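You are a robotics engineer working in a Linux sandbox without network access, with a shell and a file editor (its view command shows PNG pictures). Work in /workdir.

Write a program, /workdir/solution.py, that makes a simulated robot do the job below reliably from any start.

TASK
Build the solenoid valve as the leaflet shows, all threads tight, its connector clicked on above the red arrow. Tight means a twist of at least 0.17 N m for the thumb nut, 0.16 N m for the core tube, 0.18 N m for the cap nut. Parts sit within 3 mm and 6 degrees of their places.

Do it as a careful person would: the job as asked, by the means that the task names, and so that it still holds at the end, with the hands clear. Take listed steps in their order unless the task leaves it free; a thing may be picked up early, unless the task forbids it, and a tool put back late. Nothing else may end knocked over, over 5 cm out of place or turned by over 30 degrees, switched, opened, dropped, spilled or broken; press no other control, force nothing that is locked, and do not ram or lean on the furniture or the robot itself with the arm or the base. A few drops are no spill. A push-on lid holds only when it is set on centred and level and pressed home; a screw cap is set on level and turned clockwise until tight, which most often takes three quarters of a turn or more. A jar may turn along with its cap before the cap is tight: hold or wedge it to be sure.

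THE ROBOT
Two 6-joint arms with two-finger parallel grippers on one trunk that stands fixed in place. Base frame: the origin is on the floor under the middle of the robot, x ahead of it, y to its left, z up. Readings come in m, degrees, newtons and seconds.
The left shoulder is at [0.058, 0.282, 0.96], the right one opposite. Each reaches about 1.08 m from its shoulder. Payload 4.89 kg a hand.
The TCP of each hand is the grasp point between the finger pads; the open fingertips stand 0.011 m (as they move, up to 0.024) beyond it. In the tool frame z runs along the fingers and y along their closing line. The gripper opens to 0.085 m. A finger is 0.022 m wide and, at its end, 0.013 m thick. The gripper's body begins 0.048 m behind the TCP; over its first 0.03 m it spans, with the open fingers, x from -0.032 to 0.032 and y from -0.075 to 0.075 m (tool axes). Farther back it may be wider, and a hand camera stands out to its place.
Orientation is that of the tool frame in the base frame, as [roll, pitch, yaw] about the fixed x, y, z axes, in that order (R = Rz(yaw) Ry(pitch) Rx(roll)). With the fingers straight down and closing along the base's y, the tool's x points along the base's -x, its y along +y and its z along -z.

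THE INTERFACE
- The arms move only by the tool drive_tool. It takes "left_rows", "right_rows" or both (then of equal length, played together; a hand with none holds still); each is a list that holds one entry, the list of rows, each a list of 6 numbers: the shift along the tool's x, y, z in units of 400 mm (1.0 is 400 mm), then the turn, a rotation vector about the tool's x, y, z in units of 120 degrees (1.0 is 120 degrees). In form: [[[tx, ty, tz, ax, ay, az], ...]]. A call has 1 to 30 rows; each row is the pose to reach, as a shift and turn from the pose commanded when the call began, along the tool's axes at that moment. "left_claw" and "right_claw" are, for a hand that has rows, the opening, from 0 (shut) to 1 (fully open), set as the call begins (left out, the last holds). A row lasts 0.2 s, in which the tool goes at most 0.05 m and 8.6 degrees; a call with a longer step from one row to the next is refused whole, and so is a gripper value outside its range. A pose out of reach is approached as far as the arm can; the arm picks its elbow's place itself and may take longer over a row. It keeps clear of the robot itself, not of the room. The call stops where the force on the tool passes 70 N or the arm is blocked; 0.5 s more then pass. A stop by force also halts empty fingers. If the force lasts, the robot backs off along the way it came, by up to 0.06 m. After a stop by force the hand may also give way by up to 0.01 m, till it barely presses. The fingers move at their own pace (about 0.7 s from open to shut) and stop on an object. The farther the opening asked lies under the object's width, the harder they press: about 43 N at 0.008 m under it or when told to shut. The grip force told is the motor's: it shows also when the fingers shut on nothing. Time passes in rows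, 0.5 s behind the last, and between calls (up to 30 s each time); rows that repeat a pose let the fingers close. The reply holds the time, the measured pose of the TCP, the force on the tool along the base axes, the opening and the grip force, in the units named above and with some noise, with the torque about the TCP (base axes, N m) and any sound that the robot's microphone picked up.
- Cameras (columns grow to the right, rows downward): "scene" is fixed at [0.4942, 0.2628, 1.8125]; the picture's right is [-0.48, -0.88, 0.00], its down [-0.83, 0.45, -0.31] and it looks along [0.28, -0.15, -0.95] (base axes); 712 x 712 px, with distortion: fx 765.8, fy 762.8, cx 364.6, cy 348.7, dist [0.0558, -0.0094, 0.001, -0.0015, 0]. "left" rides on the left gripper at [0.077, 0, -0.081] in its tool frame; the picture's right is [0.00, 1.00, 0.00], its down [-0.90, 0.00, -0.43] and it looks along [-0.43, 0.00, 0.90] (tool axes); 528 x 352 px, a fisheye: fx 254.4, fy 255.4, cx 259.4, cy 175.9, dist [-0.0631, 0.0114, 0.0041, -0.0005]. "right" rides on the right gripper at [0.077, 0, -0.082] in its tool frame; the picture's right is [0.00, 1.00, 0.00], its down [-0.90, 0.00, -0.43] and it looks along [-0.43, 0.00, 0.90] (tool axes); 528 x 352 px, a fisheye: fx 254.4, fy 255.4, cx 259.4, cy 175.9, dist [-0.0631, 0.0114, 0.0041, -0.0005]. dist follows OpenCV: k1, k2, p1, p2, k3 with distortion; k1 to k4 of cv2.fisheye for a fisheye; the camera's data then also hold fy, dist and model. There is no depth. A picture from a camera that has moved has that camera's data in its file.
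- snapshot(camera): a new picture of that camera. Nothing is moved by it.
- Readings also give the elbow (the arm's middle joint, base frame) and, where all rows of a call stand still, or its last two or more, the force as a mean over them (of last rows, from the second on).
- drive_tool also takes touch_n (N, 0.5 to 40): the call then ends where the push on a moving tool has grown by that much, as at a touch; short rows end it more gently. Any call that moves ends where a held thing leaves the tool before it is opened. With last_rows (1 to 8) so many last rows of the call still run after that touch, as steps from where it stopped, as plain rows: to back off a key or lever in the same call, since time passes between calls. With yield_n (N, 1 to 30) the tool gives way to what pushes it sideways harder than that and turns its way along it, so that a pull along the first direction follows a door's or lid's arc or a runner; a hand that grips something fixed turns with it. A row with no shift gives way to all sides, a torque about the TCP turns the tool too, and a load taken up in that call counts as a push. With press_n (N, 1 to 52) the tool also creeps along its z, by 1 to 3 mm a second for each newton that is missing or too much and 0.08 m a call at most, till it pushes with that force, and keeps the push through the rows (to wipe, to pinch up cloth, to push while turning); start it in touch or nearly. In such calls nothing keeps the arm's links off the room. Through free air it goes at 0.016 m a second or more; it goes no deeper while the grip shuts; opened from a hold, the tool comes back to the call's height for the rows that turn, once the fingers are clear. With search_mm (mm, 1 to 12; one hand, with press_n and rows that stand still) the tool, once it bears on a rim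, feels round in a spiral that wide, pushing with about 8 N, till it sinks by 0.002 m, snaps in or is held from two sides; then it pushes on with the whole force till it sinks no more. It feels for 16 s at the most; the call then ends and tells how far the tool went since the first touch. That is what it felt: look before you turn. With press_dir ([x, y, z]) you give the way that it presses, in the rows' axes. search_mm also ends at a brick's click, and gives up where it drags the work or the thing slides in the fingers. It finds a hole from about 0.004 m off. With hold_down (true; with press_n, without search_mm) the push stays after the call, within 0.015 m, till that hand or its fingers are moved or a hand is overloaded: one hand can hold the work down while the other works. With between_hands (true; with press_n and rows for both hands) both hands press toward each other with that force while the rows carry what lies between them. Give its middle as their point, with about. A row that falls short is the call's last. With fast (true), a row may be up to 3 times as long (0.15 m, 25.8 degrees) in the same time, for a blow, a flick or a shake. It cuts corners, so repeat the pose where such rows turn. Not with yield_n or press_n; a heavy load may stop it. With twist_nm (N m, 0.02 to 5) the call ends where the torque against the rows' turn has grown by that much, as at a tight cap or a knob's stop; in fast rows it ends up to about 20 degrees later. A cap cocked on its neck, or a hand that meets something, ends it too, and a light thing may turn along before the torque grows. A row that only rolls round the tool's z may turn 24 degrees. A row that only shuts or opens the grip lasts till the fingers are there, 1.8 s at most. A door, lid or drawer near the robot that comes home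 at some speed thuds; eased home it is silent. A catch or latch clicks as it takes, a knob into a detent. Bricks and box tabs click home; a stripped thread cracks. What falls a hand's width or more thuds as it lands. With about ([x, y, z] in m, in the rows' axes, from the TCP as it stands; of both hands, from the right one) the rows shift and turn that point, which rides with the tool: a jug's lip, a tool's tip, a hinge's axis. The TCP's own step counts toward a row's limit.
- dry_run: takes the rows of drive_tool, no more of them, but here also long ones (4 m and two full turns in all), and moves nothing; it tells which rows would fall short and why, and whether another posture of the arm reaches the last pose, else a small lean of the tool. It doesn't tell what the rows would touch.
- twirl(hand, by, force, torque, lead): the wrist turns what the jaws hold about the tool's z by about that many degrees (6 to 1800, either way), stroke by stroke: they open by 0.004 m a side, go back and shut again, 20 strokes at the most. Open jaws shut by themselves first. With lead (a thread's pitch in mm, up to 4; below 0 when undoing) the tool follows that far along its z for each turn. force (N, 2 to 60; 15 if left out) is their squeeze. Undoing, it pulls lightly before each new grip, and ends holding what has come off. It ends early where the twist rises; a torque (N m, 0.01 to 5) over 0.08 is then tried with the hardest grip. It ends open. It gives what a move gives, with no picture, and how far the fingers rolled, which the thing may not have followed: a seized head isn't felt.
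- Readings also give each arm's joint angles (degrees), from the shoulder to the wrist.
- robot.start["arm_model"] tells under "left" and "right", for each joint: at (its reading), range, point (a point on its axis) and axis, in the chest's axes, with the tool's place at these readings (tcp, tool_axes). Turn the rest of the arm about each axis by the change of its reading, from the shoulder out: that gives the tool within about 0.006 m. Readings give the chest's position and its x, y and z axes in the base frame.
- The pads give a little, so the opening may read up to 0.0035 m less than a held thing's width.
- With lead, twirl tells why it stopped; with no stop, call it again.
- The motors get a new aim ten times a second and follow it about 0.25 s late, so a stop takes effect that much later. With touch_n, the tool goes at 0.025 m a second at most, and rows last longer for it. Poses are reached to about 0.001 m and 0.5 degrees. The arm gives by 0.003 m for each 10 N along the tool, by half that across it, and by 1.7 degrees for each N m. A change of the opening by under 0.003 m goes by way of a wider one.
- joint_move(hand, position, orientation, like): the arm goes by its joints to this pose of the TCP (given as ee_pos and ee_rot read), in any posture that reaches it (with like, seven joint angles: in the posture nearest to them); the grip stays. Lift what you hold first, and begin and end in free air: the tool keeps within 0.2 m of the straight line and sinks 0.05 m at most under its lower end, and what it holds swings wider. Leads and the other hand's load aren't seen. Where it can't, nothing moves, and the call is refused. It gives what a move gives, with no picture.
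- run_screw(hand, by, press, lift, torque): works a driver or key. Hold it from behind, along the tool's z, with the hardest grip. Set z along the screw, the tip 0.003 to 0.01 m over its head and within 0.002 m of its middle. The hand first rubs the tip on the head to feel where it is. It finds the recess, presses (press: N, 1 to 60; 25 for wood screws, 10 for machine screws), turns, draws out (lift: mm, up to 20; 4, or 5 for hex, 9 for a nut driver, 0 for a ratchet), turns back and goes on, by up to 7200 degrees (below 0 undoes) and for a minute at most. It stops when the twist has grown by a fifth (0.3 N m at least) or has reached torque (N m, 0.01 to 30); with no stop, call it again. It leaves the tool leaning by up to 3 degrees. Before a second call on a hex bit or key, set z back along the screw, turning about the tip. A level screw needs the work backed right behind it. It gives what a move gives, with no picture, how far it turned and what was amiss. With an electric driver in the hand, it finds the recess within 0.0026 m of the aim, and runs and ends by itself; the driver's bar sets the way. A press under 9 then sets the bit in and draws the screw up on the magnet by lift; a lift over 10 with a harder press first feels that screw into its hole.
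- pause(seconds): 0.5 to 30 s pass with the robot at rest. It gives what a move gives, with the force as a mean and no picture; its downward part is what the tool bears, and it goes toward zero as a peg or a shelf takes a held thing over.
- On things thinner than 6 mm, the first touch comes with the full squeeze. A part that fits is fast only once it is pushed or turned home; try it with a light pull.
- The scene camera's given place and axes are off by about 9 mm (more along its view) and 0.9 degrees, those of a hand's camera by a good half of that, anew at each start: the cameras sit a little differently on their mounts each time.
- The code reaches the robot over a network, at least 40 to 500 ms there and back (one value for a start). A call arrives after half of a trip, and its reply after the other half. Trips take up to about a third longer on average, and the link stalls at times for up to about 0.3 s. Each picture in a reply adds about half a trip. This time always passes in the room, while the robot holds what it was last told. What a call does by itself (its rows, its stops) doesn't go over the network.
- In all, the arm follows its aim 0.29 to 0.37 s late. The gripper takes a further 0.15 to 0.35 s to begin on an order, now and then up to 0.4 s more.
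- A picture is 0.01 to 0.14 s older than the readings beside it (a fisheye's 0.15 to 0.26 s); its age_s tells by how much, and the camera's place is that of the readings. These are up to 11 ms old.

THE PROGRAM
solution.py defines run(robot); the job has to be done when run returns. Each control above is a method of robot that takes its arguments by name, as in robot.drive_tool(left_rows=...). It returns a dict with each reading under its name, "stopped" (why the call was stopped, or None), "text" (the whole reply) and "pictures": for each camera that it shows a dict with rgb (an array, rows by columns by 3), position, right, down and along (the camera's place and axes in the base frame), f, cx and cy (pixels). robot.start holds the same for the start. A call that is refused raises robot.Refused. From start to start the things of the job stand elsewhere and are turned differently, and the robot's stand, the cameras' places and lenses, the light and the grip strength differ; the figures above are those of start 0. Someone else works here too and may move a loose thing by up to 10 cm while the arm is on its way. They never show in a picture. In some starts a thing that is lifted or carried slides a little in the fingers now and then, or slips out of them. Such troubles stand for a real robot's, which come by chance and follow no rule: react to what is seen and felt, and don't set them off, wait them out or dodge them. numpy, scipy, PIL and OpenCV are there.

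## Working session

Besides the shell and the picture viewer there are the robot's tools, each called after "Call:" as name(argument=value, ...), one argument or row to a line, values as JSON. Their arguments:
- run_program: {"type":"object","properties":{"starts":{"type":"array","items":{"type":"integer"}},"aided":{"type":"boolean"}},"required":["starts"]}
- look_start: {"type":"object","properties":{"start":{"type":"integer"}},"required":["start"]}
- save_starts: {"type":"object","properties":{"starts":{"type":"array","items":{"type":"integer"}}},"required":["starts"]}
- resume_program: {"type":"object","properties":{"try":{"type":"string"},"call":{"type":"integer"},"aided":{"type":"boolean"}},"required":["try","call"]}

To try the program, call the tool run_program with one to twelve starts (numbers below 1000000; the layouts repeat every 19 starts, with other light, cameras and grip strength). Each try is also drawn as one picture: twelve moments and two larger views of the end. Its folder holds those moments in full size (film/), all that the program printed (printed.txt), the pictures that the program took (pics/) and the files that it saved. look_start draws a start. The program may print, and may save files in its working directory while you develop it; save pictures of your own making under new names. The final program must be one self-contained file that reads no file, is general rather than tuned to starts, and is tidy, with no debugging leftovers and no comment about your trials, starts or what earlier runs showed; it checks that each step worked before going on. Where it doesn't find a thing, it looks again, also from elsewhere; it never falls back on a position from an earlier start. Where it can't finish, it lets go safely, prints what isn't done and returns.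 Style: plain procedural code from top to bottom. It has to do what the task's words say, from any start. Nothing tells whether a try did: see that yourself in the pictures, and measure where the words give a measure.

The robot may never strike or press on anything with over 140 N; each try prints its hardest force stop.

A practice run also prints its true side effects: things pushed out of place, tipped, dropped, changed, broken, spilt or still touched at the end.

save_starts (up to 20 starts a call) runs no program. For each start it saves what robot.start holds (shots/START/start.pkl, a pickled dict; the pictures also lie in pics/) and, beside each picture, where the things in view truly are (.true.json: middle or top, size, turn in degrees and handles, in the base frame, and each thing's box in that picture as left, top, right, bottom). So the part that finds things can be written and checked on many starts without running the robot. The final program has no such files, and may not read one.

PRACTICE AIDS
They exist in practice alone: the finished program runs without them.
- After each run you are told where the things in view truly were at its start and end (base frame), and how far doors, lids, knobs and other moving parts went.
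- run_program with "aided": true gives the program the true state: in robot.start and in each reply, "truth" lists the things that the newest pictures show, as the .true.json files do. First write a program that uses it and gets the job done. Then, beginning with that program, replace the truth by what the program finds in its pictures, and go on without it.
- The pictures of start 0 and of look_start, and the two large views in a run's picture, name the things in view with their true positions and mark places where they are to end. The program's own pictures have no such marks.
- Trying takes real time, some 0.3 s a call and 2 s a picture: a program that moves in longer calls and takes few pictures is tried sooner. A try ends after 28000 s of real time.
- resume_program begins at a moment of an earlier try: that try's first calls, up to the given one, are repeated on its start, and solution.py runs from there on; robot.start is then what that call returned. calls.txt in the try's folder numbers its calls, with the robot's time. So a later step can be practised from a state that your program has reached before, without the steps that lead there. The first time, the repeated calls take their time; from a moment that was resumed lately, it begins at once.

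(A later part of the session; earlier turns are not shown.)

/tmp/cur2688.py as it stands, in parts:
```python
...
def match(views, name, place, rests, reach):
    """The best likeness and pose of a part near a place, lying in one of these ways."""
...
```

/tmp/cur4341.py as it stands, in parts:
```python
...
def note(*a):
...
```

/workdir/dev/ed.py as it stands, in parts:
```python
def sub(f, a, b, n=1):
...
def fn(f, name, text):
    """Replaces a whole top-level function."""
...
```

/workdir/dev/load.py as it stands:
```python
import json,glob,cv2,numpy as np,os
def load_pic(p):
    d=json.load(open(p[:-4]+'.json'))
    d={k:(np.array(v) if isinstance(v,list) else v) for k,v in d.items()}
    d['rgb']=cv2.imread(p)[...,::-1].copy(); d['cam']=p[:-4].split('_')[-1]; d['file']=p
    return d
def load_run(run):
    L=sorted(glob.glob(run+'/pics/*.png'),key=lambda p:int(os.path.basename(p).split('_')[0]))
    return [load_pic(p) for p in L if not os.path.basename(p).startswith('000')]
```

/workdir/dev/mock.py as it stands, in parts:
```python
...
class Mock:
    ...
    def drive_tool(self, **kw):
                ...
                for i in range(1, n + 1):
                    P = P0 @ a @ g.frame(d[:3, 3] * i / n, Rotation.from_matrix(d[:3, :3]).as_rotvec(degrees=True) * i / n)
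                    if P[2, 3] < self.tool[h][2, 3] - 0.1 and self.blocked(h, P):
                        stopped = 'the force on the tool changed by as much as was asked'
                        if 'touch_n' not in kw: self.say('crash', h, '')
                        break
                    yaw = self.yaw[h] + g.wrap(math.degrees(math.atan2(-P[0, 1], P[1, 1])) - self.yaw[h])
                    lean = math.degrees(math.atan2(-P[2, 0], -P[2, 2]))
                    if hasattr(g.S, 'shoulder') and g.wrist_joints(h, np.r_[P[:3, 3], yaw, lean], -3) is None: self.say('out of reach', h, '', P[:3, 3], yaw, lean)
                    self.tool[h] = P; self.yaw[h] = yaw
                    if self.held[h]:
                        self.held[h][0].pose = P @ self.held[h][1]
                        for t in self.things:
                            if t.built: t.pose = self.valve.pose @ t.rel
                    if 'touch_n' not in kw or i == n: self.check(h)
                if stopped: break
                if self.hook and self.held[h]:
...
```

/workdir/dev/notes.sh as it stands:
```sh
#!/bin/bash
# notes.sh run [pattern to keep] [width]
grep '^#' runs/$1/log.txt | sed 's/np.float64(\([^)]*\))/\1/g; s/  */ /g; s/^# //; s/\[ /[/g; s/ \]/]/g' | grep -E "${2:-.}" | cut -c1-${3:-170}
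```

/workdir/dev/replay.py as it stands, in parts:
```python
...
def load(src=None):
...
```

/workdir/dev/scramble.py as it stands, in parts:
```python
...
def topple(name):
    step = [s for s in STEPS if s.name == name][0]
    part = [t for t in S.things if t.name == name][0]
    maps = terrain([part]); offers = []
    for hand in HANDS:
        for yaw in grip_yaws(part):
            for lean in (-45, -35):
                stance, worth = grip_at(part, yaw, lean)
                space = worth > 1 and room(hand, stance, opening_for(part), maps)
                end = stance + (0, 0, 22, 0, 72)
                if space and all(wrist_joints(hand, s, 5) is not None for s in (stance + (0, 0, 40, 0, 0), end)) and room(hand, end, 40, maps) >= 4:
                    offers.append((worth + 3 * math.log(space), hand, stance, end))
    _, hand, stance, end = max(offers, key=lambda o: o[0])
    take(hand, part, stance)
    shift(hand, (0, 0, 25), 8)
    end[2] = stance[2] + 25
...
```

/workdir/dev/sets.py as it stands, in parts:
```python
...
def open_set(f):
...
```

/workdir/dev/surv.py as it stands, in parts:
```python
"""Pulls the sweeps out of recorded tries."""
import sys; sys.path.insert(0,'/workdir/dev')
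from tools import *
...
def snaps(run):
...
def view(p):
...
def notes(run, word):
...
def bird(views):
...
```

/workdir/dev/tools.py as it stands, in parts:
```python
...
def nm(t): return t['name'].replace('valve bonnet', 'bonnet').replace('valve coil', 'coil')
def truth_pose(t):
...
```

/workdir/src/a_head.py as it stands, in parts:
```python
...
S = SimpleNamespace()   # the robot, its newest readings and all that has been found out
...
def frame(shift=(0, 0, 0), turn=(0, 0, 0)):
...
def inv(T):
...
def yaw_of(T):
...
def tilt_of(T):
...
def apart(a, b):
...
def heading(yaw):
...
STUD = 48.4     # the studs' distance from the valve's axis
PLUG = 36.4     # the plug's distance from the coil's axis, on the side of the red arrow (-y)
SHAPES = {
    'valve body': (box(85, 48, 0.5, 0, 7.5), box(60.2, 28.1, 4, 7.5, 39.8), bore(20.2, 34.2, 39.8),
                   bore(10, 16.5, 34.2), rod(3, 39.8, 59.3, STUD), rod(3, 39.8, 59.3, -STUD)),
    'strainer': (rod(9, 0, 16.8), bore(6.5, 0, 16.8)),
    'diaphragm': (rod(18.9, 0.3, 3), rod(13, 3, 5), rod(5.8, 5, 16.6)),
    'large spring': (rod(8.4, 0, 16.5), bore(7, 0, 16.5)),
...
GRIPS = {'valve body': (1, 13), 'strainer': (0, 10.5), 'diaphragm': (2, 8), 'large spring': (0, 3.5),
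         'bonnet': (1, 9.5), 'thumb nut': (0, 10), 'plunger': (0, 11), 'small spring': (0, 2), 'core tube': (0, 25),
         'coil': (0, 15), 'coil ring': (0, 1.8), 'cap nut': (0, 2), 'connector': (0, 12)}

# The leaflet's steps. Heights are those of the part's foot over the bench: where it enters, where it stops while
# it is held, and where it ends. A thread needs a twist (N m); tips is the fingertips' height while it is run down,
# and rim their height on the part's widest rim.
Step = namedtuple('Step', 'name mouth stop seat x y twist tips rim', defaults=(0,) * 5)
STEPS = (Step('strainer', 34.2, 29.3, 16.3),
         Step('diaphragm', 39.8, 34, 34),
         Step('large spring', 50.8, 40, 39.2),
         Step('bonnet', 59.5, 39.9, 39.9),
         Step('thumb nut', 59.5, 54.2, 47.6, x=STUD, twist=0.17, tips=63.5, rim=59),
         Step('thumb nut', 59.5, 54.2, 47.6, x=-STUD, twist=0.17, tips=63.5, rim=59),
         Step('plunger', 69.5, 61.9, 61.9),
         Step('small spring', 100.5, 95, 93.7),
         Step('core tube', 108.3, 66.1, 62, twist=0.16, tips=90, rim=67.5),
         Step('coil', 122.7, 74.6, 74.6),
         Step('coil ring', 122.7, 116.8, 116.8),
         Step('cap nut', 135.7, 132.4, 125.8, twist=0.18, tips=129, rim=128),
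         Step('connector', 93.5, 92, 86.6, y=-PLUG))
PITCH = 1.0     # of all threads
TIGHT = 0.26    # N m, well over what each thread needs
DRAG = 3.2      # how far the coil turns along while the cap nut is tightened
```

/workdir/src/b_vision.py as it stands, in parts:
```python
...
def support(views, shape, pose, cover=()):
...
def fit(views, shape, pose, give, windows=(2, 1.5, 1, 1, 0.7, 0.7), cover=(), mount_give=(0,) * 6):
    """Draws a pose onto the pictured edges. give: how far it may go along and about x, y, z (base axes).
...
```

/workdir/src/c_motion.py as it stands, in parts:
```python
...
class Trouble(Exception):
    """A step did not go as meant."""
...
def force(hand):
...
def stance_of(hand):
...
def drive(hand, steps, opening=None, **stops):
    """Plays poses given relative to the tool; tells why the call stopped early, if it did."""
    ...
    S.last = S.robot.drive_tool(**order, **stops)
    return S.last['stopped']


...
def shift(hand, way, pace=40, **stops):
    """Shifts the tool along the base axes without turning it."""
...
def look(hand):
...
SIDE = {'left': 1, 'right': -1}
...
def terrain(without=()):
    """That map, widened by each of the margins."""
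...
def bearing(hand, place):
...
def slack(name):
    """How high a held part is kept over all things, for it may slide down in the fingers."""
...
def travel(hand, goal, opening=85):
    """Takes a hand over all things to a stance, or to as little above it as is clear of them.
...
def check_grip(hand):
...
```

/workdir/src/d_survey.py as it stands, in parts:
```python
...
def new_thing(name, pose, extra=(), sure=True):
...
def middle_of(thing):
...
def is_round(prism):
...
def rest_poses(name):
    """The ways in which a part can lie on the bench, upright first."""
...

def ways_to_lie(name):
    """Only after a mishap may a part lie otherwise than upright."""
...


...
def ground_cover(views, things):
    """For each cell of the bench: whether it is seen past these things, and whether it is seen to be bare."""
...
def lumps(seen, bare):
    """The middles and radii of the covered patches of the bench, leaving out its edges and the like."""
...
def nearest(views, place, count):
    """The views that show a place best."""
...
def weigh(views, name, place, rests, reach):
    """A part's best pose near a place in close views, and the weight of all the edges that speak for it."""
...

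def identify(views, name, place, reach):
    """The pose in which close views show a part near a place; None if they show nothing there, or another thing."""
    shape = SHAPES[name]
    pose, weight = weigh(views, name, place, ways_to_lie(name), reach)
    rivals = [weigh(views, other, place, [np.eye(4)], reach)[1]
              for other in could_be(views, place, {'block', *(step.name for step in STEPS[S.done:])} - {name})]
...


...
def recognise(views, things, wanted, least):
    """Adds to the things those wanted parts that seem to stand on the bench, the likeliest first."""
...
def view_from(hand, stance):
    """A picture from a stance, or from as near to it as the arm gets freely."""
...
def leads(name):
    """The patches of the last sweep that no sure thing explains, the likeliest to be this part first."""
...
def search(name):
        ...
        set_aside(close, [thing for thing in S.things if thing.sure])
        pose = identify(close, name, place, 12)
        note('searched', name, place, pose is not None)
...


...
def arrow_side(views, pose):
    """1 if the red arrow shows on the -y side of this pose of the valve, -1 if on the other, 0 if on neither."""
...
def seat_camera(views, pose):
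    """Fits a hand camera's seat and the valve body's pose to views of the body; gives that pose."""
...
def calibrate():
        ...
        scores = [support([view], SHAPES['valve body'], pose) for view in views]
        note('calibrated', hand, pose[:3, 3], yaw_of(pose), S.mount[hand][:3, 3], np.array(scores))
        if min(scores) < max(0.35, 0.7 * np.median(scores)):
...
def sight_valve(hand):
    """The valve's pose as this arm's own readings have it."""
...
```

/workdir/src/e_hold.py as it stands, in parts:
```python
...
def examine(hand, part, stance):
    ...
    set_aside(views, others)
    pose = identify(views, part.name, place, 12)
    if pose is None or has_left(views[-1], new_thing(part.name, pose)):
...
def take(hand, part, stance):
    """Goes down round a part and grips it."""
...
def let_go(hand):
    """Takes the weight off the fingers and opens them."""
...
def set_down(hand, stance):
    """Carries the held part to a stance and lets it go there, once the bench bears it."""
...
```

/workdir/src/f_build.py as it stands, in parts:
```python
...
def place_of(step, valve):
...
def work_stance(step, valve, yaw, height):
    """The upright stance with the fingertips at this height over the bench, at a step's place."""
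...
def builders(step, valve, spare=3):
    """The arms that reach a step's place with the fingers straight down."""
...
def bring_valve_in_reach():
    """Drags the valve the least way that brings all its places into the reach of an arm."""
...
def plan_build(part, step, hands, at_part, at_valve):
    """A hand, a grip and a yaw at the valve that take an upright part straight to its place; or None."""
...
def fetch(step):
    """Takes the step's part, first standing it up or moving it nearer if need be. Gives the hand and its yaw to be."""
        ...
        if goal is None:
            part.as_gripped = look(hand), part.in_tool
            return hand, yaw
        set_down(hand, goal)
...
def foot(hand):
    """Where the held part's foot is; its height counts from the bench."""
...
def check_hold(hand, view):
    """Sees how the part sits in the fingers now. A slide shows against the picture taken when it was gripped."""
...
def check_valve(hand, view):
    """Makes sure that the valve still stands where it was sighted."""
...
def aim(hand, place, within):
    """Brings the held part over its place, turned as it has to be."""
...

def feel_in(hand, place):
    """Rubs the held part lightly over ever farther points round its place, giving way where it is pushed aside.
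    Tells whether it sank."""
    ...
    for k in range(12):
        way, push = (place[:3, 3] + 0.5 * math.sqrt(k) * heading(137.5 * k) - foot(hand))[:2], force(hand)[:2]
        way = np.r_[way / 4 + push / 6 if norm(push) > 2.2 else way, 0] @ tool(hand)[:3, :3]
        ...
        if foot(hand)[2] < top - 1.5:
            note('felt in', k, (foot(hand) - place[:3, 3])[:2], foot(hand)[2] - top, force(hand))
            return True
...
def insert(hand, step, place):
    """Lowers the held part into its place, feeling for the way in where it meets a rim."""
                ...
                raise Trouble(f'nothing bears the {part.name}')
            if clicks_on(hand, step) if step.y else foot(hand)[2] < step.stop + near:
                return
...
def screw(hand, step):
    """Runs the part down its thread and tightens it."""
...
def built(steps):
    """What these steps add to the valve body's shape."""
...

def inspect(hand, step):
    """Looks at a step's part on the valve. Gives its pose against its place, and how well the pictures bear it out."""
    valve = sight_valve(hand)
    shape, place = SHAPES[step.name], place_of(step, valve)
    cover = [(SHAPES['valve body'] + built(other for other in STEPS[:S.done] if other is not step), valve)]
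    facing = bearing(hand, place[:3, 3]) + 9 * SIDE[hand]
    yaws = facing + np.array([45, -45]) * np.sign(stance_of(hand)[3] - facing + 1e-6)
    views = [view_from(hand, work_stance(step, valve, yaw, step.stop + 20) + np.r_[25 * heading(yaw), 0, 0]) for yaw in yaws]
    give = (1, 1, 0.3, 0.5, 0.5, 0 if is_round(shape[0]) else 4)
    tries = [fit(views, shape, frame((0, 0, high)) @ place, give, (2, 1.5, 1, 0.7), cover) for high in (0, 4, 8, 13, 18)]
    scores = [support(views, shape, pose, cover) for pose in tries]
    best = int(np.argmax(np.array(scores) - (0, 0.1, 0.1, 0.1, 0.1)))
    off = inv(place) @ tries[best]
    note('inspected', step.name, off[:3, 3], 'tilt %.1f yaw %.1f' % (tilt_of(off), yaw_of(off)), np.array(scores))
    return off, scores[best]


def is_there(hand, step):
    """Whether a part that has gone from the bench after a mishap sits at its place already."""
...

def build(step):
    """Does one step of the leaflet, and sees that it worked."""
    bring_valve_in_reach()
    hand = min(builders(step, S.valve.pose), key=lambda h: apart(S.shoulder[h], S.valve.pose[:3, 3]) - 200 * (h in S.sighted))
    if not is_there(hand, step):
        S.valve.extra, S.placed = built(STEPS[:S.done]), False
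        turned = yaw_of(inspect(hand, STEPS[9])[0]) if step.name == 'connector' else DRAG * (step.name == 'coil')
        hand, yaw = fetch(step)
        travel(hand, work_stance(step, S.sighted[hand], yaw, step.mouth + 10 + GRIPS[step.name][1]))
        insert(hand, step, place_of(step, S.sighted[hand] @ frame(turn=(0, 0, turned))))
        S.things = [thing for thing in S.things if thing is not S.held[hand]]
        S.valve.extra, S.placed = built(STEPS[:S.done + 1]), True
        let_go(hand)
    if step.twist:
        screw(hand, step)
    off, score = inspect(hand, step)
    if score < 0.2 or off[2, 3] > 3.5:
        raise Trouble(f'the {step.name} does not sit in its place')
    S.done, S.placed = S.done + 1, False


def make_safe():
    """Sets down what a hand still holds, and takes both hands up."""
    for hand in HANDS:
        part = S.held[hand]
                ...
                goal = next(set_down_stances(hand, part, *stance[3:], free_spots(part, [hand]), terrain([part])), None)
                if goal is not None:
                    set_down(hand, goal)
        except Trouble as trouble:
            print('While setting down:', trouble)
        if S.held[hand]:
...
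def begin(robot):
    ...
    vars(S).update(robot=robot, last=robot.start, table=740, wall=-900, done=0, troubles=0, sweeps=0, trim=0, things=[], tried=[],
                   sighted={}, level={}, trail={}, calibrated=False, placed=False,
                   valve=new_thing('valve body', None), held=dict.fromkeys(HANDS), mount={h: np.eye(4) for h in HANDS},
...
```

```bash
cd /workdir; cat > tmp/e4.py <<'E'
import sys; sys.path.insert(0,'/workdir/dev')
from ed import *
fn('d','ways_to_lie','')
sub('d','weigh(views, name, place, ways_to_lie(name), reach)\n            offers','weigh(views, name, place, rest_poses(name), reach)\n            offers')
sub('d','''def identify(views, name, place, reach):
    """The pose in which close views show a part near a place; None if they show nothing there, or another thing."""
    shape = SHAPES[name]
    pose, weight = weigh(views, name, place, ways_to_lie(name), reach)
    rivals = [weigh(views, other, place, [np.eye(4)], reach)[1]''','''def identify(views, name, place, may_lie):
    """The pose in which close views show a part near a place; None if they show nothing there, or another thing."""
    shape = SHAPES[name]
    pose, weight = weigh(views, name, place, rest_poses(name)[:None if may_lie else 1], 12)
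    rivals = [weigh(views, other, place, [np.eye(4)], 12)[1]''')
sub('d','identify(close, name, place, 12)','identify(close, name, place, True)')
sub('e','identify(views, part.name, place, 12)','identify(views, part.name, place, wary or S.sweeps > 1)')
E
python3 tmp/e4.py
cat > tmp/d3.py <<'E'
"""Scores of a part on the valve: present, and absent (views of the step before)."""
import sys; sys.path.insert(0,'/workdir/dev')
from surv import *
out={}
for run in sys.argv[1:]:
    P=snaps(run); S.wall=float(notes(run,'wall')[-1][1].split()[1])-55; S.table=740; valve={}
    ev=sorted(notes(run,'calibrated')+notes(run,'sighted')+notes(run,'inspected')); done=0
    for n,t in ev:
        ks=sorted(k for k in P if k<=n)
        if not t.startswith('inspected'):
            h=t.split()[1]; m=re.findall(r'\[([^\]]*)\]',t); p=[float(x) for x in m[0].split()]; yaw=float(t.split(']')[1].split()[0]); pose=frame(p,(0,0,yaw))
            if t.startswith('cal'):
                S.mount[h]=np.eye(4); vs=[view(P[k]) for k in ks[-8:]]; pose=seat_camera(vs,pose); pose=pose@frame(turn=(0,0,90-90*arrow_side(vs,pose)))
            valve[h]=pose; continue
        name=re.match(r'inspected ([a-z ]+) \[',t).group(1)
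        if done>=13 or name!=STEPS[done].name: continue
        views=[view(P[k]) for k in ks[-2:]]; V0=valve[views[0].hand]
        for k,label in ((done,'present'),(done+1,'absent')):
            if k>=13 or (k in (4,5,6,12) and label=='absent' and k!=4 and False): continue
            step=STEPS[k]; shape,place=SHAPES[step.name],place_of(step,V0)
            cover=[(SHAPES['valve body']+built(STEPS[:k]),V0)]
            give=(1,1,0.3,0.5,0.5,0 if is_round(shape[0]) else 4)
            tries=[fit(views,shape,frame((0,0,high))@place,give,(2,1.5,1,0.7),cover) for high in (0,4,8,13,18)]
            sc=[support(views,shape,p,cover) for p in tries]; b=int(np.argmax(np.array(sc)-(0,.1,.1,.1,.1)))
            out.setdefault((k,step.name,label),[]).append(sc[b])
        done+=1
for k in sorted(out): print(k,np.array(out[k]))
E
(OMP_NUM_THREADS=1 python3 tmp/d3.py 019_start40 019_start43 019_start57 019_start61 > tmp/d3a.log 2>&1 &  OMP_NUM_THREADS=1 python3 tmp/d3.py 019_start63 019_start64 018_start20 018_start35 > tmp/d3b.log 2>&1; wait); paste tmp/d3a.log tmp/d3b.log | sed 's/\t([^)]*)//'
```

```text
Traceback (most recent call last):	Traceback (most recent call last):
  File "/workdir/tmp/d3.py", line 13, in <module>	  File "/workdir/tmp/d3.py", line 13, in <module>
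    S.mount[h]=np.eye(4); vs=[view(P[k]) for k in ks[-8:]]; pose=seat_camera(vs,pose); pose=pose@frame(turn=(0,0,90-90*arrow_side(vs,pose)))	    S.mount[h]=np.eye(4); vs=[view(P[k]) for k in ks[-8:]]; pose=seat_camera(vs,pose); pose=pose@frame(turn=(0,0,90-90*arrow_side(vs,pose)))
  File "sol", line 968, in arrow_side	  File "sol", line 968, in arrow_side
NameError: name 'note' is not defined. Did you mean: 'None'?	NameError: name 'note' is not defined. Did you mean: 'None'?
```

```bash
cd /workdir; sed -i 's/^exec(compile(source(), .sol., .exec.), globals())/&\ndef note(*a): pass/' dev/tools.py; (OMP_NUM_THREADS=1 python3 tmp/d3.py 019_start40 019_start43 019_start57 019_start61 > tmp/d3a.log 2>&1 &  OMP_NUM_THREADS=1 python3 tmp/d3.py 019_start63 019_start64 018_start20 018_start35 > tmp/d3b.log 2>&1; wait); paste tmp/d3a.log tmp/d3b.log | sed 's/\t([^)]*)//'
```

```text
(0, 'strainer', 'present') [0.74 0.74 0.78 0.75] [0.81 0.77 0.76 0.69]
(1, 'diaphragm', 'absent') [0.2  0.21 0.21 0.23] [0.25 0.23 0.29 0.19]
(1, 'diaphragm', 'present') [0.83 0.83 0.83 0.83] [0.79 0.86 0.82 0.81]
(2, 'large spring', 'absent') [0.32 0.35 0.28 0.21] [0.33 0.18 0.29 0.24]
(2, 'large spring', 'present') [0.52 0.55 0.55 0.48] [0.46 0.51 0.56 0.57]
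(3, 'bonnet', 'absent') [0.34 0.43 0.39 0.35] [0.34 0.31 0.33 0.33]
(3, 'bonnet', 'present') [0.7  0.64 0.65 0.6 ] [0.69 0.64 0.63 0.6 ]
(4, 'thumb nut', 'absent') [-0.04 -0.03  0.01 -0.01] [-0.02 -0.05  0.09  0.03]
(4, 'thumb nut', 'present') [0.76 0.69 0.63 0.65] [0.69 0.74 0.59 0.71]
(5, 'thumb nut', 'absent') [-0.03 -0.01  0.   -0.  ] [-0.01  0.11 -0.02 -0.05]
(5, 'thumb nut', 'present') [0.64 0.52 0.64 0.65] [0.74 0.65 0.49 0.62]
(6, 'plunger', 'absent') [-0.    0.05  0.05  0.11] [ 0.02  0.02  0.09 -0.02]
(6, 'plunger', 'present') [0.67 0.57 0.65 0.57] [0.67 0.65 0.56 0.7 ]
(7, 'small spring', 'absent') [0.06 0.12 0.06 0.11] [0.06 0.12 0.06 0.06]
(7, 'small spring', 'present') [0.46 0.45 0.55 0.46] [0.47 0.43 0.49 0.5 ]
(8, 'core tube', 'absent') [0.22 0.12 0.25 0.26] [0.21 0.25 0.18 0.15]
(8, 'core tube', 'present') [0.52 0.49 0.51 0.47] [0.54 0.55 0.46 0.54]
(9, 'coil', 'absent') [0.01 0.07 0.04 0.07] [0.06 0.05 0.05 0.04]
(9, 'coil', 'present') [0.82 0.74 0.8  0.76] [0.77 0.79 0.75 0.77]
(10, 'coil ring', 'absent') [0.2  0.23 0.2  0.19] [0.21 0.18 0.19 0.15]
(10, 'coil ring', 'present') [0.87 0.81 0.87 0.85] [0.87 0.88 0.79 0.87]
(11, 'cap nut', 'absent') [0.21 0.24 0.25 0.21] [0.2  0.24 0.17 0.2 ]
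(11, 'cap nut', 'present') [0.65 0.6  0.61 0.61] [0.6  0.55 0.67]
(12, 'connector', 'absent') [0.16 0.12 0.16 0.05] [0.11 0.19 0.11]
(12, 'connector', 'present') [0.77 0.74 0.74 0.66] [0.7  0.71 0.68]
```

```bash
cd /workdir; cat > tmp/d4.py <<'E'
import sys; sys.path.insert(0,'/workdir/dev')
from surv import *
out={}
for run in sorted(os.listdir('runs')):
    if run<'016' or not os.path.exists('runs/%s/log.txt'%run): continue
    for n,t in notes(run,'inspected'):
        name=re.match(r'inspected ([a-z ]+) \[',t).group(1); m=re.findall(r'\[([^\]]*)\]',t); sc=np.array([float(x) for x in m[1].split()])
        if len(sc)==5: out.setdefault(name,[]).append((sc[np.argmax(sc-(0,.1,.1,.1,.1))],run[-2:]))
for k,v in out.items(): print(k,len(v),sorted((float(a),b) for a,b in v)[:5])
for run in ('019_start40','019_start43','019_start57','018_start20'):
    P=snaps(run); S.wall=-700; n,t=notes(run,'calibrated')[0]; ks=sorted(k for k in P if k<=n)
    h=t.split()[1]; m=re.findall(r'\[([^\]]*)\]',t); p=[float(x) for x in m[0].split()]; yaw=float(t.split(']')[1].split()[0]); pose=frame(p,(0,0,yaw))
    S.mount[h]=np.eye(4); vs=[view(P[k]) for k in ks[-8:]]; V0=seat_camera(vs,pose); views=[vs[2],vs[6]]
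    step=STEPS[0]; shape,place=SHAPES[step.name],place_of(step,V0); cover=[(SHAPES['valve body'],V0)]
    print([round(support(views,shape,fit(views,shape,frame((0,0,high))@place,(1,1,.3,.5,.5,0),(2,1.5,1,0.7),cover),cover),2) for high in (0,4,8,13,18)])
E
OMP_NUM_THREADS=1 python3 tmp/d4.py
```

```text
strainer 17 [(0.65, '49'), (0.66, '35'), (0.67, '29'), (0.67, '30'), (0.67, '32')]
diaphragm 17 [(0.79, '63'), (0.8, '36'), (0.81, '29'), (0.81, '30'), (0.81, '35')]
large spring 17 [(0.43, '36'), (0.46, '63'), (0.48, '61'), (0.5, '27'), (0.5, '49')]
bonnet 17 [(0.56, '36'), (0.6, '32'), (0.6, '35'), (0.6, '61'), (0.61, '29')]
thumb nut 35 [(0.49, '20'), (0.5, '20'), (0.51, '36'), (0.52, '43'), (0.56, '36')]
plunger 16 [(0.03, '30'), (0.04, '30'), (0.5, '36'), (0.56, '20'), (0.57, '43')]
small spring 14 [(0.36, '22'), (0.42, '29'), (0.43, '64'), (0.44, '27'), (0.45, '43')]
core tube 15 [(0.4, '36'), (0.43, '20'), (0.45, '20'), (0.46, '20'), (0.47, '61')]
coil 26 [(0.71, '43'), (0.73, '61'), (0.74, '27'), (0.74, '35'), (0.74, '36')]
coil ring 13 [(0.74, '32'), (0.77, '36'), (0.79, '20'), (0.81, '43'), (0.85, '61')]
cap nut 12 [(0.52, '36'), (0.55, '20'), (0.59, '22'), (0.59, '29'), (0.6, '43')]
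connector 13 [(0.66, '61'), (0.68, '35'), (0.69, '32'), (0.7, '32'), (0.7, '63')]
[0.34, 0.28, 0.28, 0.24, 0.24]
[0.21, 0.25, 0.26, 0.22, 0.23]
[0.29, 0.29, 0.3, 0.19, 0.17]
[0.27, 0.3, 0.34, 0.23, 0.18]
```

```bash
cd /workdir; cat > tmp/e5.py <<'E'
import sys; sys.path.insert(0,'/workdir/dev')
from ed import *
s=open('src/a_head.py').read(); i=s.index("# The leaflet's steps."); j=s.index('PITCH =')
s=s[:i]+'''# The leaflet's steps. Heights are those of the part's foot over the bench: where it enters, where it stops while
# it is held, and where it ends. shows is the least support of its edges in pictures when it is there. A thread needs
# a twist (N m); tips is the fingertips' height while it is run down, and rim their height on the part's widest rim.
Step = namedtuple('Step', 'name mouth stop seat shows x y twist tips rim', defaults=(0,) * 5)
STEPS = (Step('strainer', 34.2, 29.3, 16.3, 0.5),
         Step('diaphragm', 39.8, 34, 34, 0.55),
         Step('large spring', 50.8, 40, 39.2, 0.38),
         Step('bonnet', 59.5, 39.9, 39.9, 0.5),
         Step('thumb nut', 59.5, 54.2, 47.6, 0.3, x=STUD, twist=0.17, tips=63.5, rim=59),
         Step('thumb nut', 59.5, 54.2, 47.6, 0.3, x=-STUD, twist=0.17, tips=63.5, rim=59),
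         Step('plunger', 69.5, 61.9, 61.9, 0.3),
         Step('small spring', 100.5, 95, 93.7, 0.24),
         Step('core tube', 108.3, 66.1, 62, 0.33, twist=0.16, tips=90, rim=67.5),
         Step('coil', 122.7, 74.6, 74.6, 0.42),
         Step('coil ring', 122.7, 116.8, 116.8, 0.5),
         Step('cap nut', 135.7, 133.8, 125.8, 0.39, twist=0.18, tips=129, rim=128),
         Step('connector', 93.5, 92, 86.6, 0.42, y=-PLUG))
'''+s[j:]
open('src/a_head.py','w').write(s)
fn('f','lower','''
def lower(hand, height, touch=3):
    """Lowers the held part's foot gently to a height; tells whether it touched on the way."""
    touched = shift(hand, (0, 0, height - foot(hand)[2]), 1.3, touch_n=touch)
    check_grip(hand)
    return bool(touched)
''')
sub('f','''def feel_in(hand, place):
    """Rubs the held part lightly over ever farther points round its place,''','''def feel_in(hand, middle):
    """Rubs the held part lightly over ever farther points round a middle,''')
sub('f','(place[:3, 3] + 0.5 * math.sqrt(k)','(middle + 0.5 * math.sqrt(k)')
sub('f',"(foot(hand) - place[:3, 3])[:2], foot(hand)[2] - top","(foot(hand) - middle)[:2], foot(hand)[2] - top")
fn('f','clicks_on','')
fn('f','insert','''
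def clicks_on(hand):
    """Presses the held connector, at need feeling round for the plug; tells whether it was heard to go home."""
    for feeling in ({}, {'search_mm': 2.5}):
        drive(hand, [np.eye(4)] * 8, press_n=14, **feeling)
        note('pressed', feeling, foot(hand), force(hand), [l for l in S.last['text'].split('\\n') if 'heard' in l], S.last['stopped'])
        check_grip(hand)
        if S.snapped:
            return True
    return False


def sinks(hand, step, place):
    """Lowers the held part to its stop, feeling for the way where it meets a rim or binds; tells if it got there."""
    def guided():
        return step.name in ('bonnet', 'coil') and foot(hand)[2] < step.mouth - 4
    off = foot(hand) - place[:3, 3]
    for _ in range(16):
        touched = lower(hand, step.stop - 4, 6 if guided() else 3)
        note('down', step.name, 'aimed', off[:2], 'at', (foot(hand) - place[:3, 3])[:2], 'over stop %.1f' % (foot(hand)[2] - step.stop), force(hand), touched)
        if not touched:
            raise Trouble(f'nothing bears the {step.name}')
        if step.name == 'connector':
            return foot(hand)[2] < step.mouth + 2.5 and clicks_on(hand)
        if foot(hand)[2] < step.stop + min(2.5, (step.mouth - step.stop) / 2):
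            return True
        if not feel_in(hand, foot(hand) if guided() else place[:3, 3]):
            break
    return False


def insert(hand, step, place):
    """Brings the held part into its place. Where it doesn't go in, lifts it and looks again."""
    for _ in range(3):
        view, S.snapped = look(hand), False
        check_hold(hand, view)
        check_valve(hand, view)
        aim(hand, place, 1.0)
        if not lower(hand, step.mouth + 3):
            aim(hand, place, 0.4)
        if sinks(hand, step, place):
            return
        shift(hand, (0, 0, step.mouth + slack(step.name) - foot(hand)[2]), 3)
        check_grip(hand)
    raise Trouble(f'the {step.name} does not go in')
''')
sub('c','''    return S.last['stopped']
''','''    S.snapped |= any(line.startswith('heard') and ('snap' in line or 'click' in line) for line in S.last['text'].split('\\n'))
    return S.last['stopped']
''')
sub('f','calibrated=False, placed=False,','calibrated=False, placed=False, snapped=False,')
fn('f','inspect','''
def inspect(hand, step):
    """Looks for a step's part on the valve. Gives its pose against its place, or None if it doesn't show there."""
    valve = sight_valve(hand)
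    shape, place = SHAPES[step.name], place_of(step, valve)
    cover = [(SHAPES['valve body'] + built(other for other in STEPS[:S.done] if other is not step), valve)]
    facing = bearing(hand, place[:3, 3]) + 9 * SIDE[hand]
    yaws = facing + np.array([45, -45]) * np.sign(stance_of(hand)[3] - facing + 1e-6)
    views = [view_from(hand, work_stance(step, valve, yaw, step.stop + 20) + np.r_[25 * heading(yaw), 0, 0]) for yaw in yaws]
    give = (1, 1, 0.3, 0.5, 0.5, 0 if is_round(shape[0]) else 4)
    tries = [fit(views, shape, frame((0, 0, high)) @ place, give, (2, 1.5, 1, 0.7), cover)
             for high in (0, *range(4, round(max(18, step.mouth - step.seat)) + 1, 4))]
    scores = [support(views, shape, pose, cover) for pose in tries]
    best = int(np.argmax(np.array(scores) - 0.1 * (np.arange(len(tries)) > 0)))
    off = inv(place) @ tries[best]
    note('inspected', step.name, off[:3, 3], 'tilt %.1f yaw %.1f' % (tilt_of(off), yaw_of(off)), np.array(scores[:5]), scores[best])
    return off if scores[best] > step.shows * min(1, 1.12 - 0.12 * S.troubles) else None
''')
fn('f','is_there','''
def left_on_valve(hand, step):
    """After a mishap at the valve, a part that has gone from the bench may be at its place: its pose against that."""
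    on_bench = sum(thing.name == step.name and thing.sure for thing in S.things)
    if on_bench < [other.name for other in STEPS[S.done:]].count(step.name) and (S.placed or S.troubles > 2):
        S.valve.extra = built(STEPS[:S.done + 1])
        return inspect(hand, step)
    return None


def take_back(hand, step, off):
    """Takes hold again of a part that has stuck on its way in. Gives the hand and its yaw to be."""
    part = new_thing(step.name, place_of(step, S.sighted[hand]) @ off)
    plan = plan_build(part, step, [hand], *[terrain([S.valve])] * 2)
    if not plan:
        raise Trouble(f'no way to take hold of the {step.name}')
    S.things.append(part)
    take(hand, part, plan[1])
    return hand, plan[2]


def coil_turn(hand):
    """How far the coil stands turned on the valve."""
    off = inspect(hand, next(step for step in STEPS if step.name == 'coil'))
    if off is None:
        raise Trouble('the coil is not to be seen')
    return yaw_of(off)
''')
fn('f','build','''
def build(step):
    """Does one step of the leaflet, and sees that it worked."""
    bring_valve_in_reach()
    hand = min(builders(step, S.valve.pose), key=lambda h: apart(S.shoulder[h], S.valve.pose[:3, 3]) - 200 * (h in S.sighted))
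    off = left_on_valve(hand, step)
    if off is None or off[2, 3] > 3.5 + (step.stop - step.seat) * (step.twist > 0):
        S.valve.extra = built(STEPS[:S.done])
        turned = coil_turn(hand) if step.name == 'connector' else DRAG * (step.name == 'coil')
        hand, yaw = fetch(step) if off is None else take_back(hand, step, off)
        S.held[hand].as_gripped, S.placed = (look(hand), S.held[hand].in_tool), False
        travel(hand, work_stance(step, S.sighted[hand], yaw, step.mouth + 10 + GRIPS[step.name][1]))
        S.placed = True
        insert(hand, step, place_of(step, S.sighted[hand] @ frame(turn=(0, 0, turned))))
        S.things = [thing for thing in S.things if thing is not S.held[hand]]
        S.valve.extra = built(STEPS[:S.done + 1])
        let_go(hand)
    if step.twist:
        screw(hand, step)
    off = inspect(hand, step)
    if off is None or off[2, 3] > 3.5:
        raise Trouble(f'the {step.name} does not sit in its place')
    S.done, S.placed = S.done + 1, False
''')
sub('f','''            part.as_gripped = look(hand), part.in_tool
''','')
sub('f','''                if goal is not None:
                    set_down(hand, goal)
''','''                if goal is not None:
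                    set_down(hand, goal)
                    S.placed = False
''')
sub('d',"note('calibrated', hand, pose[:3, 3], yaw_of(pose), S.mount[hand][:3, 3], np.array(scores))","note('calibrated', hand, pose[:3, 3], yaw_of(pose), S.mount[hand][:3, 3], np.array(scores), Rotation.from_matrix(S.mount[hand][:3, :3]).as_rotvec(degrees=True))")
E
python3 tmp/e5.py; sed -i 's/g.wrist_joints(h, np.r_\[P\[:3, 3\], yaw, lean\], -3) is None/not g.reaches(h, np.r_[P[:3, 3], yaw, lean], -3)/' dev/mock.py; sed -i 's/wrist_joints(hand, s, 5) is not None/reaches(hand, s, 5)/' dev/scramble.py; grep -h 'heard' runs/019_start*/log.txt | grep -v '^#' | sed 's/.*heard/heard/' | sort | uniq -c; cat dev/scramble.py; cat tmp/m1.py
```

```text
      1 heard: pop 
      6 heard: snap 
VALVES = %s
SCRAMBLE = %s
_plain = _run
def topple(name):
    step = [s for s in STEPS if s.name == name][0]
    part = [t for t in S.things if t.name == name][0]
    maps = terrain([part]); offers = []
    for hand in HANDS:
        for yaw in grip_yaws(part):
            for lean in (-45, -35):
                stance, worth = grip_at(part, yaw, lean)
                space = worth > 1 and room(hand, stance, opening_for(part), maps)
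                end = stance + (0, 0, 22, 0, 72)
                if space and all(reaches(hand, s, 5) for s in (stance + (0, 0, 40, 0, 0), end)) and room(hand, end, 40, maps) >= 4:
                    offers.append((worth + 3 * math.log(space), hand, stance, end))
    _, hand, stance, end = max(offers, key=lambda o: o[0])
    take(hand, part, stance)
    shift(hand, (0, 0, 25), 8)
    end[2] = stance[2] + 25
    follow(hand, resampled(np.array([stance_of(hand), end]), 10, 7)[1:])
    low = apply(tool(hand) @ part.in_tool, cloud(SHAPES[name], 3))[:, 2].min() - S.table
    shift(hand, (0, 0, -min(low - 8, tool(hand)[2, 3] - S.table - 33)), 4, touch_n=4)
    let_go(hand); shift(hand, (0, 0, 60), 15)
    part.pose = landing(name, part.pose)
def _run(robot):
    body = [t for t in robot.start['truth'] if t['name'] == 'valve body'][0]
    layout = int(np.argmin([math.dist(body['centre'][:2], v) for v in VALVES]))
    if layout not in SCRAMBLE: return _plain(robot)
    begin(robot); survey()
    for name in SCRAMBLE[layout]:
        try: topple(name)
        except (Trouble, robot.Refused, ValueError, IndexError) as e: note('NOTOPPLE', name, e); make_safe()
    S.troubles = 1
    for name in SCRAMBLE[layout]:
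        step = [s for s in STEPS if s.name == name][0]
        globals()['STEPS'] = (step,) + tuple(s for s in STEPS if s is not step); S.troubles = 1
        for attempt in range(3):
            if S.last['t'] > 2400: return
            try:
                if S.troubles: survey()
                if name == 'thumb nut': S.things = [t for t in S.things if t.name != name] + sorted((t for t in S.things if t.name == name), key=lambda t: -tilt_of(t.pose))[:1]
                hand, yaw = fetch(step); part = S.held[hand]
                note('STOOD', name, _true(name, part.pose[:3, 3]))
                let_go(hand); S.troubles = 0
                break
            except (Trouble, robot.Refused) as e:
                note('TROUBLE', name, e); S.troubles += 1; make_safe()
import sys; sys.path.insert(0,'/workdir/dev')
from mock import *
trial(int(sys.argv[1]), None)
```

```bash
cd /workdir; sed -i 's/lower(hand, step.stop - 4, 6 if/lower(hand, step.stop - 5, 6 if/' src/f_build.py; for r in runs/01[689]_*; do n=$(basename $r); c=$(dev/notes.sh $n 'inspected coil \[' 200 | sed 's/.*yaw \([-0-9.]*\) \[.*<true.*yaw \([-0-9]*\).*/\1(\2)/' | tr '\n' ' '); [ -n "$c" ] && echo "$n $c | $(dev/notes.sh $n '(screwed|tighten) cap' 120 | sed 's/^\[[^]]*\] //; s/cap nut//; s/stopped.*asked.*/ASKED/; s/\[.*torque grew.*/GREW/' | cut -c1-50 | tr '\n' ';')"; done; python3 - <<'E'
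import json
T=json.load(open('/workdir/shots/0/pics/000_scene.true.json'))
print({k:v for k,v in T.items() if k!='things'})
for t in T['things']:
    if t['name'] in('valve body','connector','valve coil'): print(t)
E
```

```text
016_start22 0.1(90) -3.3(87)  | screwed  2131.0 the twist at the wrist rose to the;
016_start27 -0.0(100) -3.8(97)  | screwed  2180.0 the twist at the wrist rose to the;
016_start32 -0.3(156) -3.5(153)  | screwed  2167.0 the twist at the wrist rose to the;
018_start20 2.8(-156) -1.8(-161)  | screwed  7 7.0 the twist at the wrist rose to the ;
018_start29 2.9(104) 1.2(102)  | screwed  6 332.0 the twist at the wrist rose to th;
018_start35 3.3(41) -1.4(36)  | screwed  7 0.0 the twist at the wrist rose to the ;
018_start36 3.1(162) -0.0(159)  | screwed  7 0.0 the twist at the wrist rose to the ;
019_start40 2.8(-91) -3.5(-98)  | screwed  7 0.0 the twist at the wrist rose to the ;
019_start43 2.4(-69) -1.2(-73)  | screwed  7 8.0 the twist at the wrist rose to the ;
019_start57 3.4(-14) 3.2(-14) 3.4(-13)  | screwed  7 360.0 ;tighten  0.26 went 18.5 27.2 21.8 GREW;
019_start61 3.1(88) 1.1(85)  | screwed  7 9.0 the twist at the wrist rose to the ;
019_start63 3.1(55) -2.0(50)  | screwed  7 0.0 the twist at the wrist rose to the ;
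019_start64 2.8(-56)  | 
{'time_s': 0.0}
{'name': 'valve body', 'centre': [0.775, 0.136, 0.77], 'size': [0.17, 0.096, 0.06], 'yaw': -17.0, 'tilt': 0, 'foot_top_z': [0.74, 0.8], 'box': [305, 321, 393, 445]}
{'name': 'valve coil', 'centre': [0.729, -0.04, 0.761], 'size': [0.044, 0.071, 0.042], 'yaw': 53.0, 'tilt': 0, 'foot_top_z': [0.74, 0.782], 'box': [454, 328, 491, 380]}
{'name': 'connector', 'centre': [0.673, -0.254, 0.755], 'size': [0.026, 0.033, 0.03], 'yaw': 178.0, 'tilt': 0, 'foot_top_z': [0.74, 0.77], 'box': [609, 304, 637, 331]}
```

```bash
cd /workdir; cat > dev/rec_test.py <<'E'
"""Recognition on cached sweeps."""
import sys; sys.path.insert(0,'/workdir/dev')
from sets import *
import tools
seen=[]
tools.note=lambda *a: seen.append(a)
for f in sys.argv[1:]:
    views,loose=open_set(f); t0=time.process_time(); seen.clear()
    things=[]; wanted=['block']+[s.name for s in STEPS[S.done:]]
    recognise(views,things,['valve body'],0.25); t1=time.process_time()
    if not things: print(f[-18:-4],'NO VALVE'); continue
    for least in (SURE,SURE,0.16): recognise(views,things,wanted,least)
    t3=time.process_time()
    out=['valve %.2f'%(seen[0][2])]
    for th,a in zip(things[1:],seen[1:]):
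        if th.name=='block': out.append('block %.2f %s y%d'%(a[2],np.round(th.pose[:2,3]),a[4])); continue
        d,tl=min([(apart(th.pose[:3,3],truth_pose(t)[:3,3]),t['tilt']) for t in loose if nm(t)==th.name] or [(999,0)])
        if d>4 or a[2]<0.22 or tl>5: out.append('%s %.2f off %.0f t%d'%(th.name,a[2],d,tl))
    S.swept,S.as_swept=views,things
    for name in wanted:
        ts=[t for t in loose if nm(t)==name and all(apart(th.pose[:3,3],truth_pose(t)[:3,3])>5 or th.name!=name for th in things)]
        if not ts: out.append('MISSING %s (no truth)'%name); continue
        t=ts[0]; p=np.array(t['centre'])*1000; t4=time.process_time()
        L=leads(name); rank=[i for i,q in enumerate(L) if apart(q,p)<15]
        out.append('MISSING %s t%d rank %s of %d (%.0fs)'%(name,t['tilt'],rank,len(L),time.process_time()-t4))
    print(f[-16:-4],'done',S.done,'cpu %.0f'%(t3-t0),'; '.join(out),flush=True)
E
export OMP_NUM_THREADS=1; (python3 dev/rec_test.py tmp/set/019_start49_* tmp/set/019_start53_{0006,0107,0200}.pkl tmp/set/019_start64_{0006,0124}.pkl > tmp/r1.log 2>&1 &  python3 dev/rec_test.py tmp/set/018_start{30_0140,30_0419,36_0239,36_0588,38_0111,42_0115}.pkl tmp/set/015_start{0_0247,13_0101,16_0070,2_0124}.pkl > tmp/r2.log 2>&1; wait); cat tmp/r1.log tmp/r2.log
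```

```text
Still running in the background as job /tmp/bash_jobs.1000/c022b424a1be (pid 5001).
```

```bash
cd /workdir; cat tmp/r1.log tmp/r2.log
```

```text
start49_0006 done 0 cpu 74 valve 0.67; block 0.45 [ 705. -220.] y91; small spring 0.19 off 1 t0; MISSING plunger t0 rank [] of 11 (10s)
start49_0274 done 6 cpu 51 valve 0.46; block 0.40 [ 703. -220.] y-90; small spring 0.20 off 1 t0; MISSING plunger t0 rank [] of 20 (18s)
start49_0311 done 6 cpu 39 valve 0.64; block 0.42 [ 705. -219.] y91
start53_0006 done 0 cpu 74 valve 0.64; block 0.38 [ 706. -171.] y91
start53_0107 done 0 cpu 74 valve 0.59; block 0.47 [ 704. -170.] y90
start53_0200 done 0 cpu 72 valve 0.65; block 0.37 [ 705. -170.] y91
start64_0006 done 0 cpu 72 valve 0.66; block 0.63 [ 656. -171.] y-90
start64_0124 done 2 cpu 57 valve 0.68; block 0.74 [ 655. -169.] y90
start30_0140 done 2 cpu 76 valve 0.68; block 0.44 [ 704. -219.] y-89; MISSING plunger t0 rank [0] of 25 (19s)
start30_0419 done 6 cpu 37 valve 0.60; block 0.50 [ 705. -220.] y-89; MISSING plunger t0 rank [0] of 9 (8s)
start36_0239 done 3 cpu 70 valve 0.51; block 0.67 [ 702. -120.] y90; small spring 0.17 off 1 t0
start36_0588 done 8 cpu 46 valve 0.40; block 0.58 [ 703. -120.] y-91
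start38_0111 done 0 cpu 72 valve 0.64; block 0.75 [ 654. -168.] y90; MISSING large spring t90 rank [0] of 8 (9s); MISSING thumb nut t61 rank [0] of 8 (18s); MISSING plunger t90 rank [0] of 8 (9s); MISSING core tube t99 rank [0] of 8 (15s)
start42_0115 done 0 cpu 63 valve 0.57; block 0.74 [ 654. -169.] y90; small spring 0.27 off 1 t180; thumb nut 0.20 off 6 t90; cap nut 0.19 off 2 t90; MISSING strainer t90 rank [0] of 12 (14s); MISSING plunger t90 rank [0] of 12 (15s)
_start0_0247 done 6 cpu 44 valve 0.53; block 0.76 [ 654. -169.] y-90
start13_0101 done 0 cpu 62 valve 0.63; block 0.84 [ 705. -120.] y-90
start16_0070 done 0 cpu 67 valve 0.63; block 0.78 [ 654. -270.] y-89; MISSING strainer t0 rank [0] of 14 (13s)
_start2_0124 done 2 cpu 61 valve 0.62; block 0.47 [ 654. -270.] y-89
```

```bash
cd /workdir; cat > tmp/d5.py <<'E'
import sys; sys.path.insert(0,'/workdir/dev')
from sets import *
for f in ('019_start49_0006','019_start49_0274'):
    views,loose=open_set('/workdir/tmp/set/%s.pkl'%f); name='plunger'
    things=[S.valve]+[new_thing(nm(t),truth_pose(t)) for t in loose if nm(t)!=name]+[new_thing('block',frame((705,-220,740),(0,0,90)))]
    seen,bare=ground_cover(views,things)
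    for place,radius in lumps(seen,bare):
        vs=nearest(views,place,3)
        if radius<35 and vs:
            pose,w=weigh(vs,name,place,rest_poses(name),19)
            print(place,round(radius),len(vs),round(w,1),middle_of(new_thing(name,pose)),round(tilt_of(pose)))
    im=bird(views); im[seen&~bare,2]=255; im[~seen]//=3
    cv2.imwrite('tmp/b%s.png'%f[-4:],cv2.resize(im[120:480,80:800][::-1,::-1],None,fx=1.4,fy=1.4))
cv2.imwrite('tmp/a.png',np.vstack([cv2.imread('tmp/b0006.png'),cv2.imread('tmp/b0274.png')]))
E
OMP_NUM_THREADS=1 python3 tmp/d5.py
```

```text
[1108  356  740] 31 2 20.4 [1113.92  373.4   746.8 ] 90
[1110  430  740] 30 1 0.0 [1112.47  445.86  746.8 ] 90
[ 652 -550  740] 12 3 0.0 [ 649.61 -561.2   746.8 ] 90
[ 652 -570  740] 12 3 0.0 [ 649.62 -561.04  746.8 ] 90
[ 652 -590  740] 12 3 0.0 [ 651.3  -588.42  746.8 ] 90
[ 652 -610  740] 12 3 0.0 [ 651.49 -589.    746.8 ] 90
[1102 -258  740] 12 1 37.9 [1114.71 -247.3   746.8 ] 90
[662 520 740] 8 3 -10.2 [646.59 511.2  746.8 ] 90
[ 964 -156  740] 6 2 8.7 [ 961.29 -151.06  746.8 ] 90
[1000 -294  740] 6 2 5.7 [1018.99 -284.98  746.8 ] 90
[658 594 740] 6 2 0.0 [655.49 611.5  746.8 ] 90
[1108  422  740] 31 1 10.4 [1103.84  395.62  746.8 ] 90
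[1110  350  740] 29 2 15.4 [1105.77  366.96  746.8 ] 90
[614 258 740] 16 2 -7.4 [625.42 272.29 746.8 ] 90
[620 416 740] 13 2 -13.0 [629.01 410.37 746.8 ] 90
[ 650 -550  740] 12 3 0.0 [ 651.54 -554.97  746.8 ] 90
[ 650 -570  740] 12 3 0.0 [ 652.62 -560.47  746.8 ] 90
[ 650 -590  740] 12 2 12.5 [ 633.38 -601.59  746.8 ] 90
[ 650 -610  740] 12 2 12.5 [ 633.38 -601.59  746.8 ] 90
[ 618 -188  740] 12 3 3.5 [ 607.06 -184.54  746.8 ] 90
[618 102 740] 11 1 11.0 [622.65 119.28 761.03] 0
[ 618 -308  740] 10 3 -10.6 [ 597.35 -305.67  746.8 ] 90
[670 564 740] 10 3 4.1 [667.32 555.72 746.8 ] 90
[620  80 740] 10 1 -1.3 [623.96  97.69 746.8 ] 90
[ 948 -180  740] 9 3 5.2 [ 930.24 -162.85  746.8 ] 90
[ 584 -430  740] 9 3 -17.9 [ 595.47 -415.74  746.8 ] 90
[618 -50 740] 8 1 2.0 [639.25 -35.04 746.8 ] 90
[1002 -292  740] 8 2 21.9 [ 983.05 -281.93  746.8 ] 90
[ 608 -430  740] 8 3 -16.3 [ 620.91 -453.31  746.8 ] 90
[ 624 -430  740] 8 3 -16.2 [ 620.89 -453.32  746.8 ] 90
[622  56 740] 8 1 -2.1 [640.3   58.89 746.8 ] 90
[622  40 740] 8 1 0.5 [640.17  21.74 746.8 ] 90
[ 596 -184  740] 8 3 3.5 [ 607.06 -184.5   746.8 ] 90
[ 590 -306  740] 8 3 -10.3 [ 606.99 -305.61  746.8 ] 90
[ 958 -166  740] 7 2 8.4 [ 953.72 -164.14  746.8 ] 90
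[660 518 740] 6 3 -2.5 [640.25 533.74 746.8 ] 90
[658 594 740] 6 2 0.0 [651.08 611.28 746.8 ] 90
[646 594 740] 6 2 0.0 [652.48 611.42 746.8 ] 90
[624 220 740] 6 2 -2.0 [627.69 210.03 746.8 ] 90
[ 964 -148  740] 6 3 -9.8 [ 957.36 -142.9   746.8 ] 90
[628 542 740] 6 2 4.3 [653.21 556.13 746.8 ] 90
```

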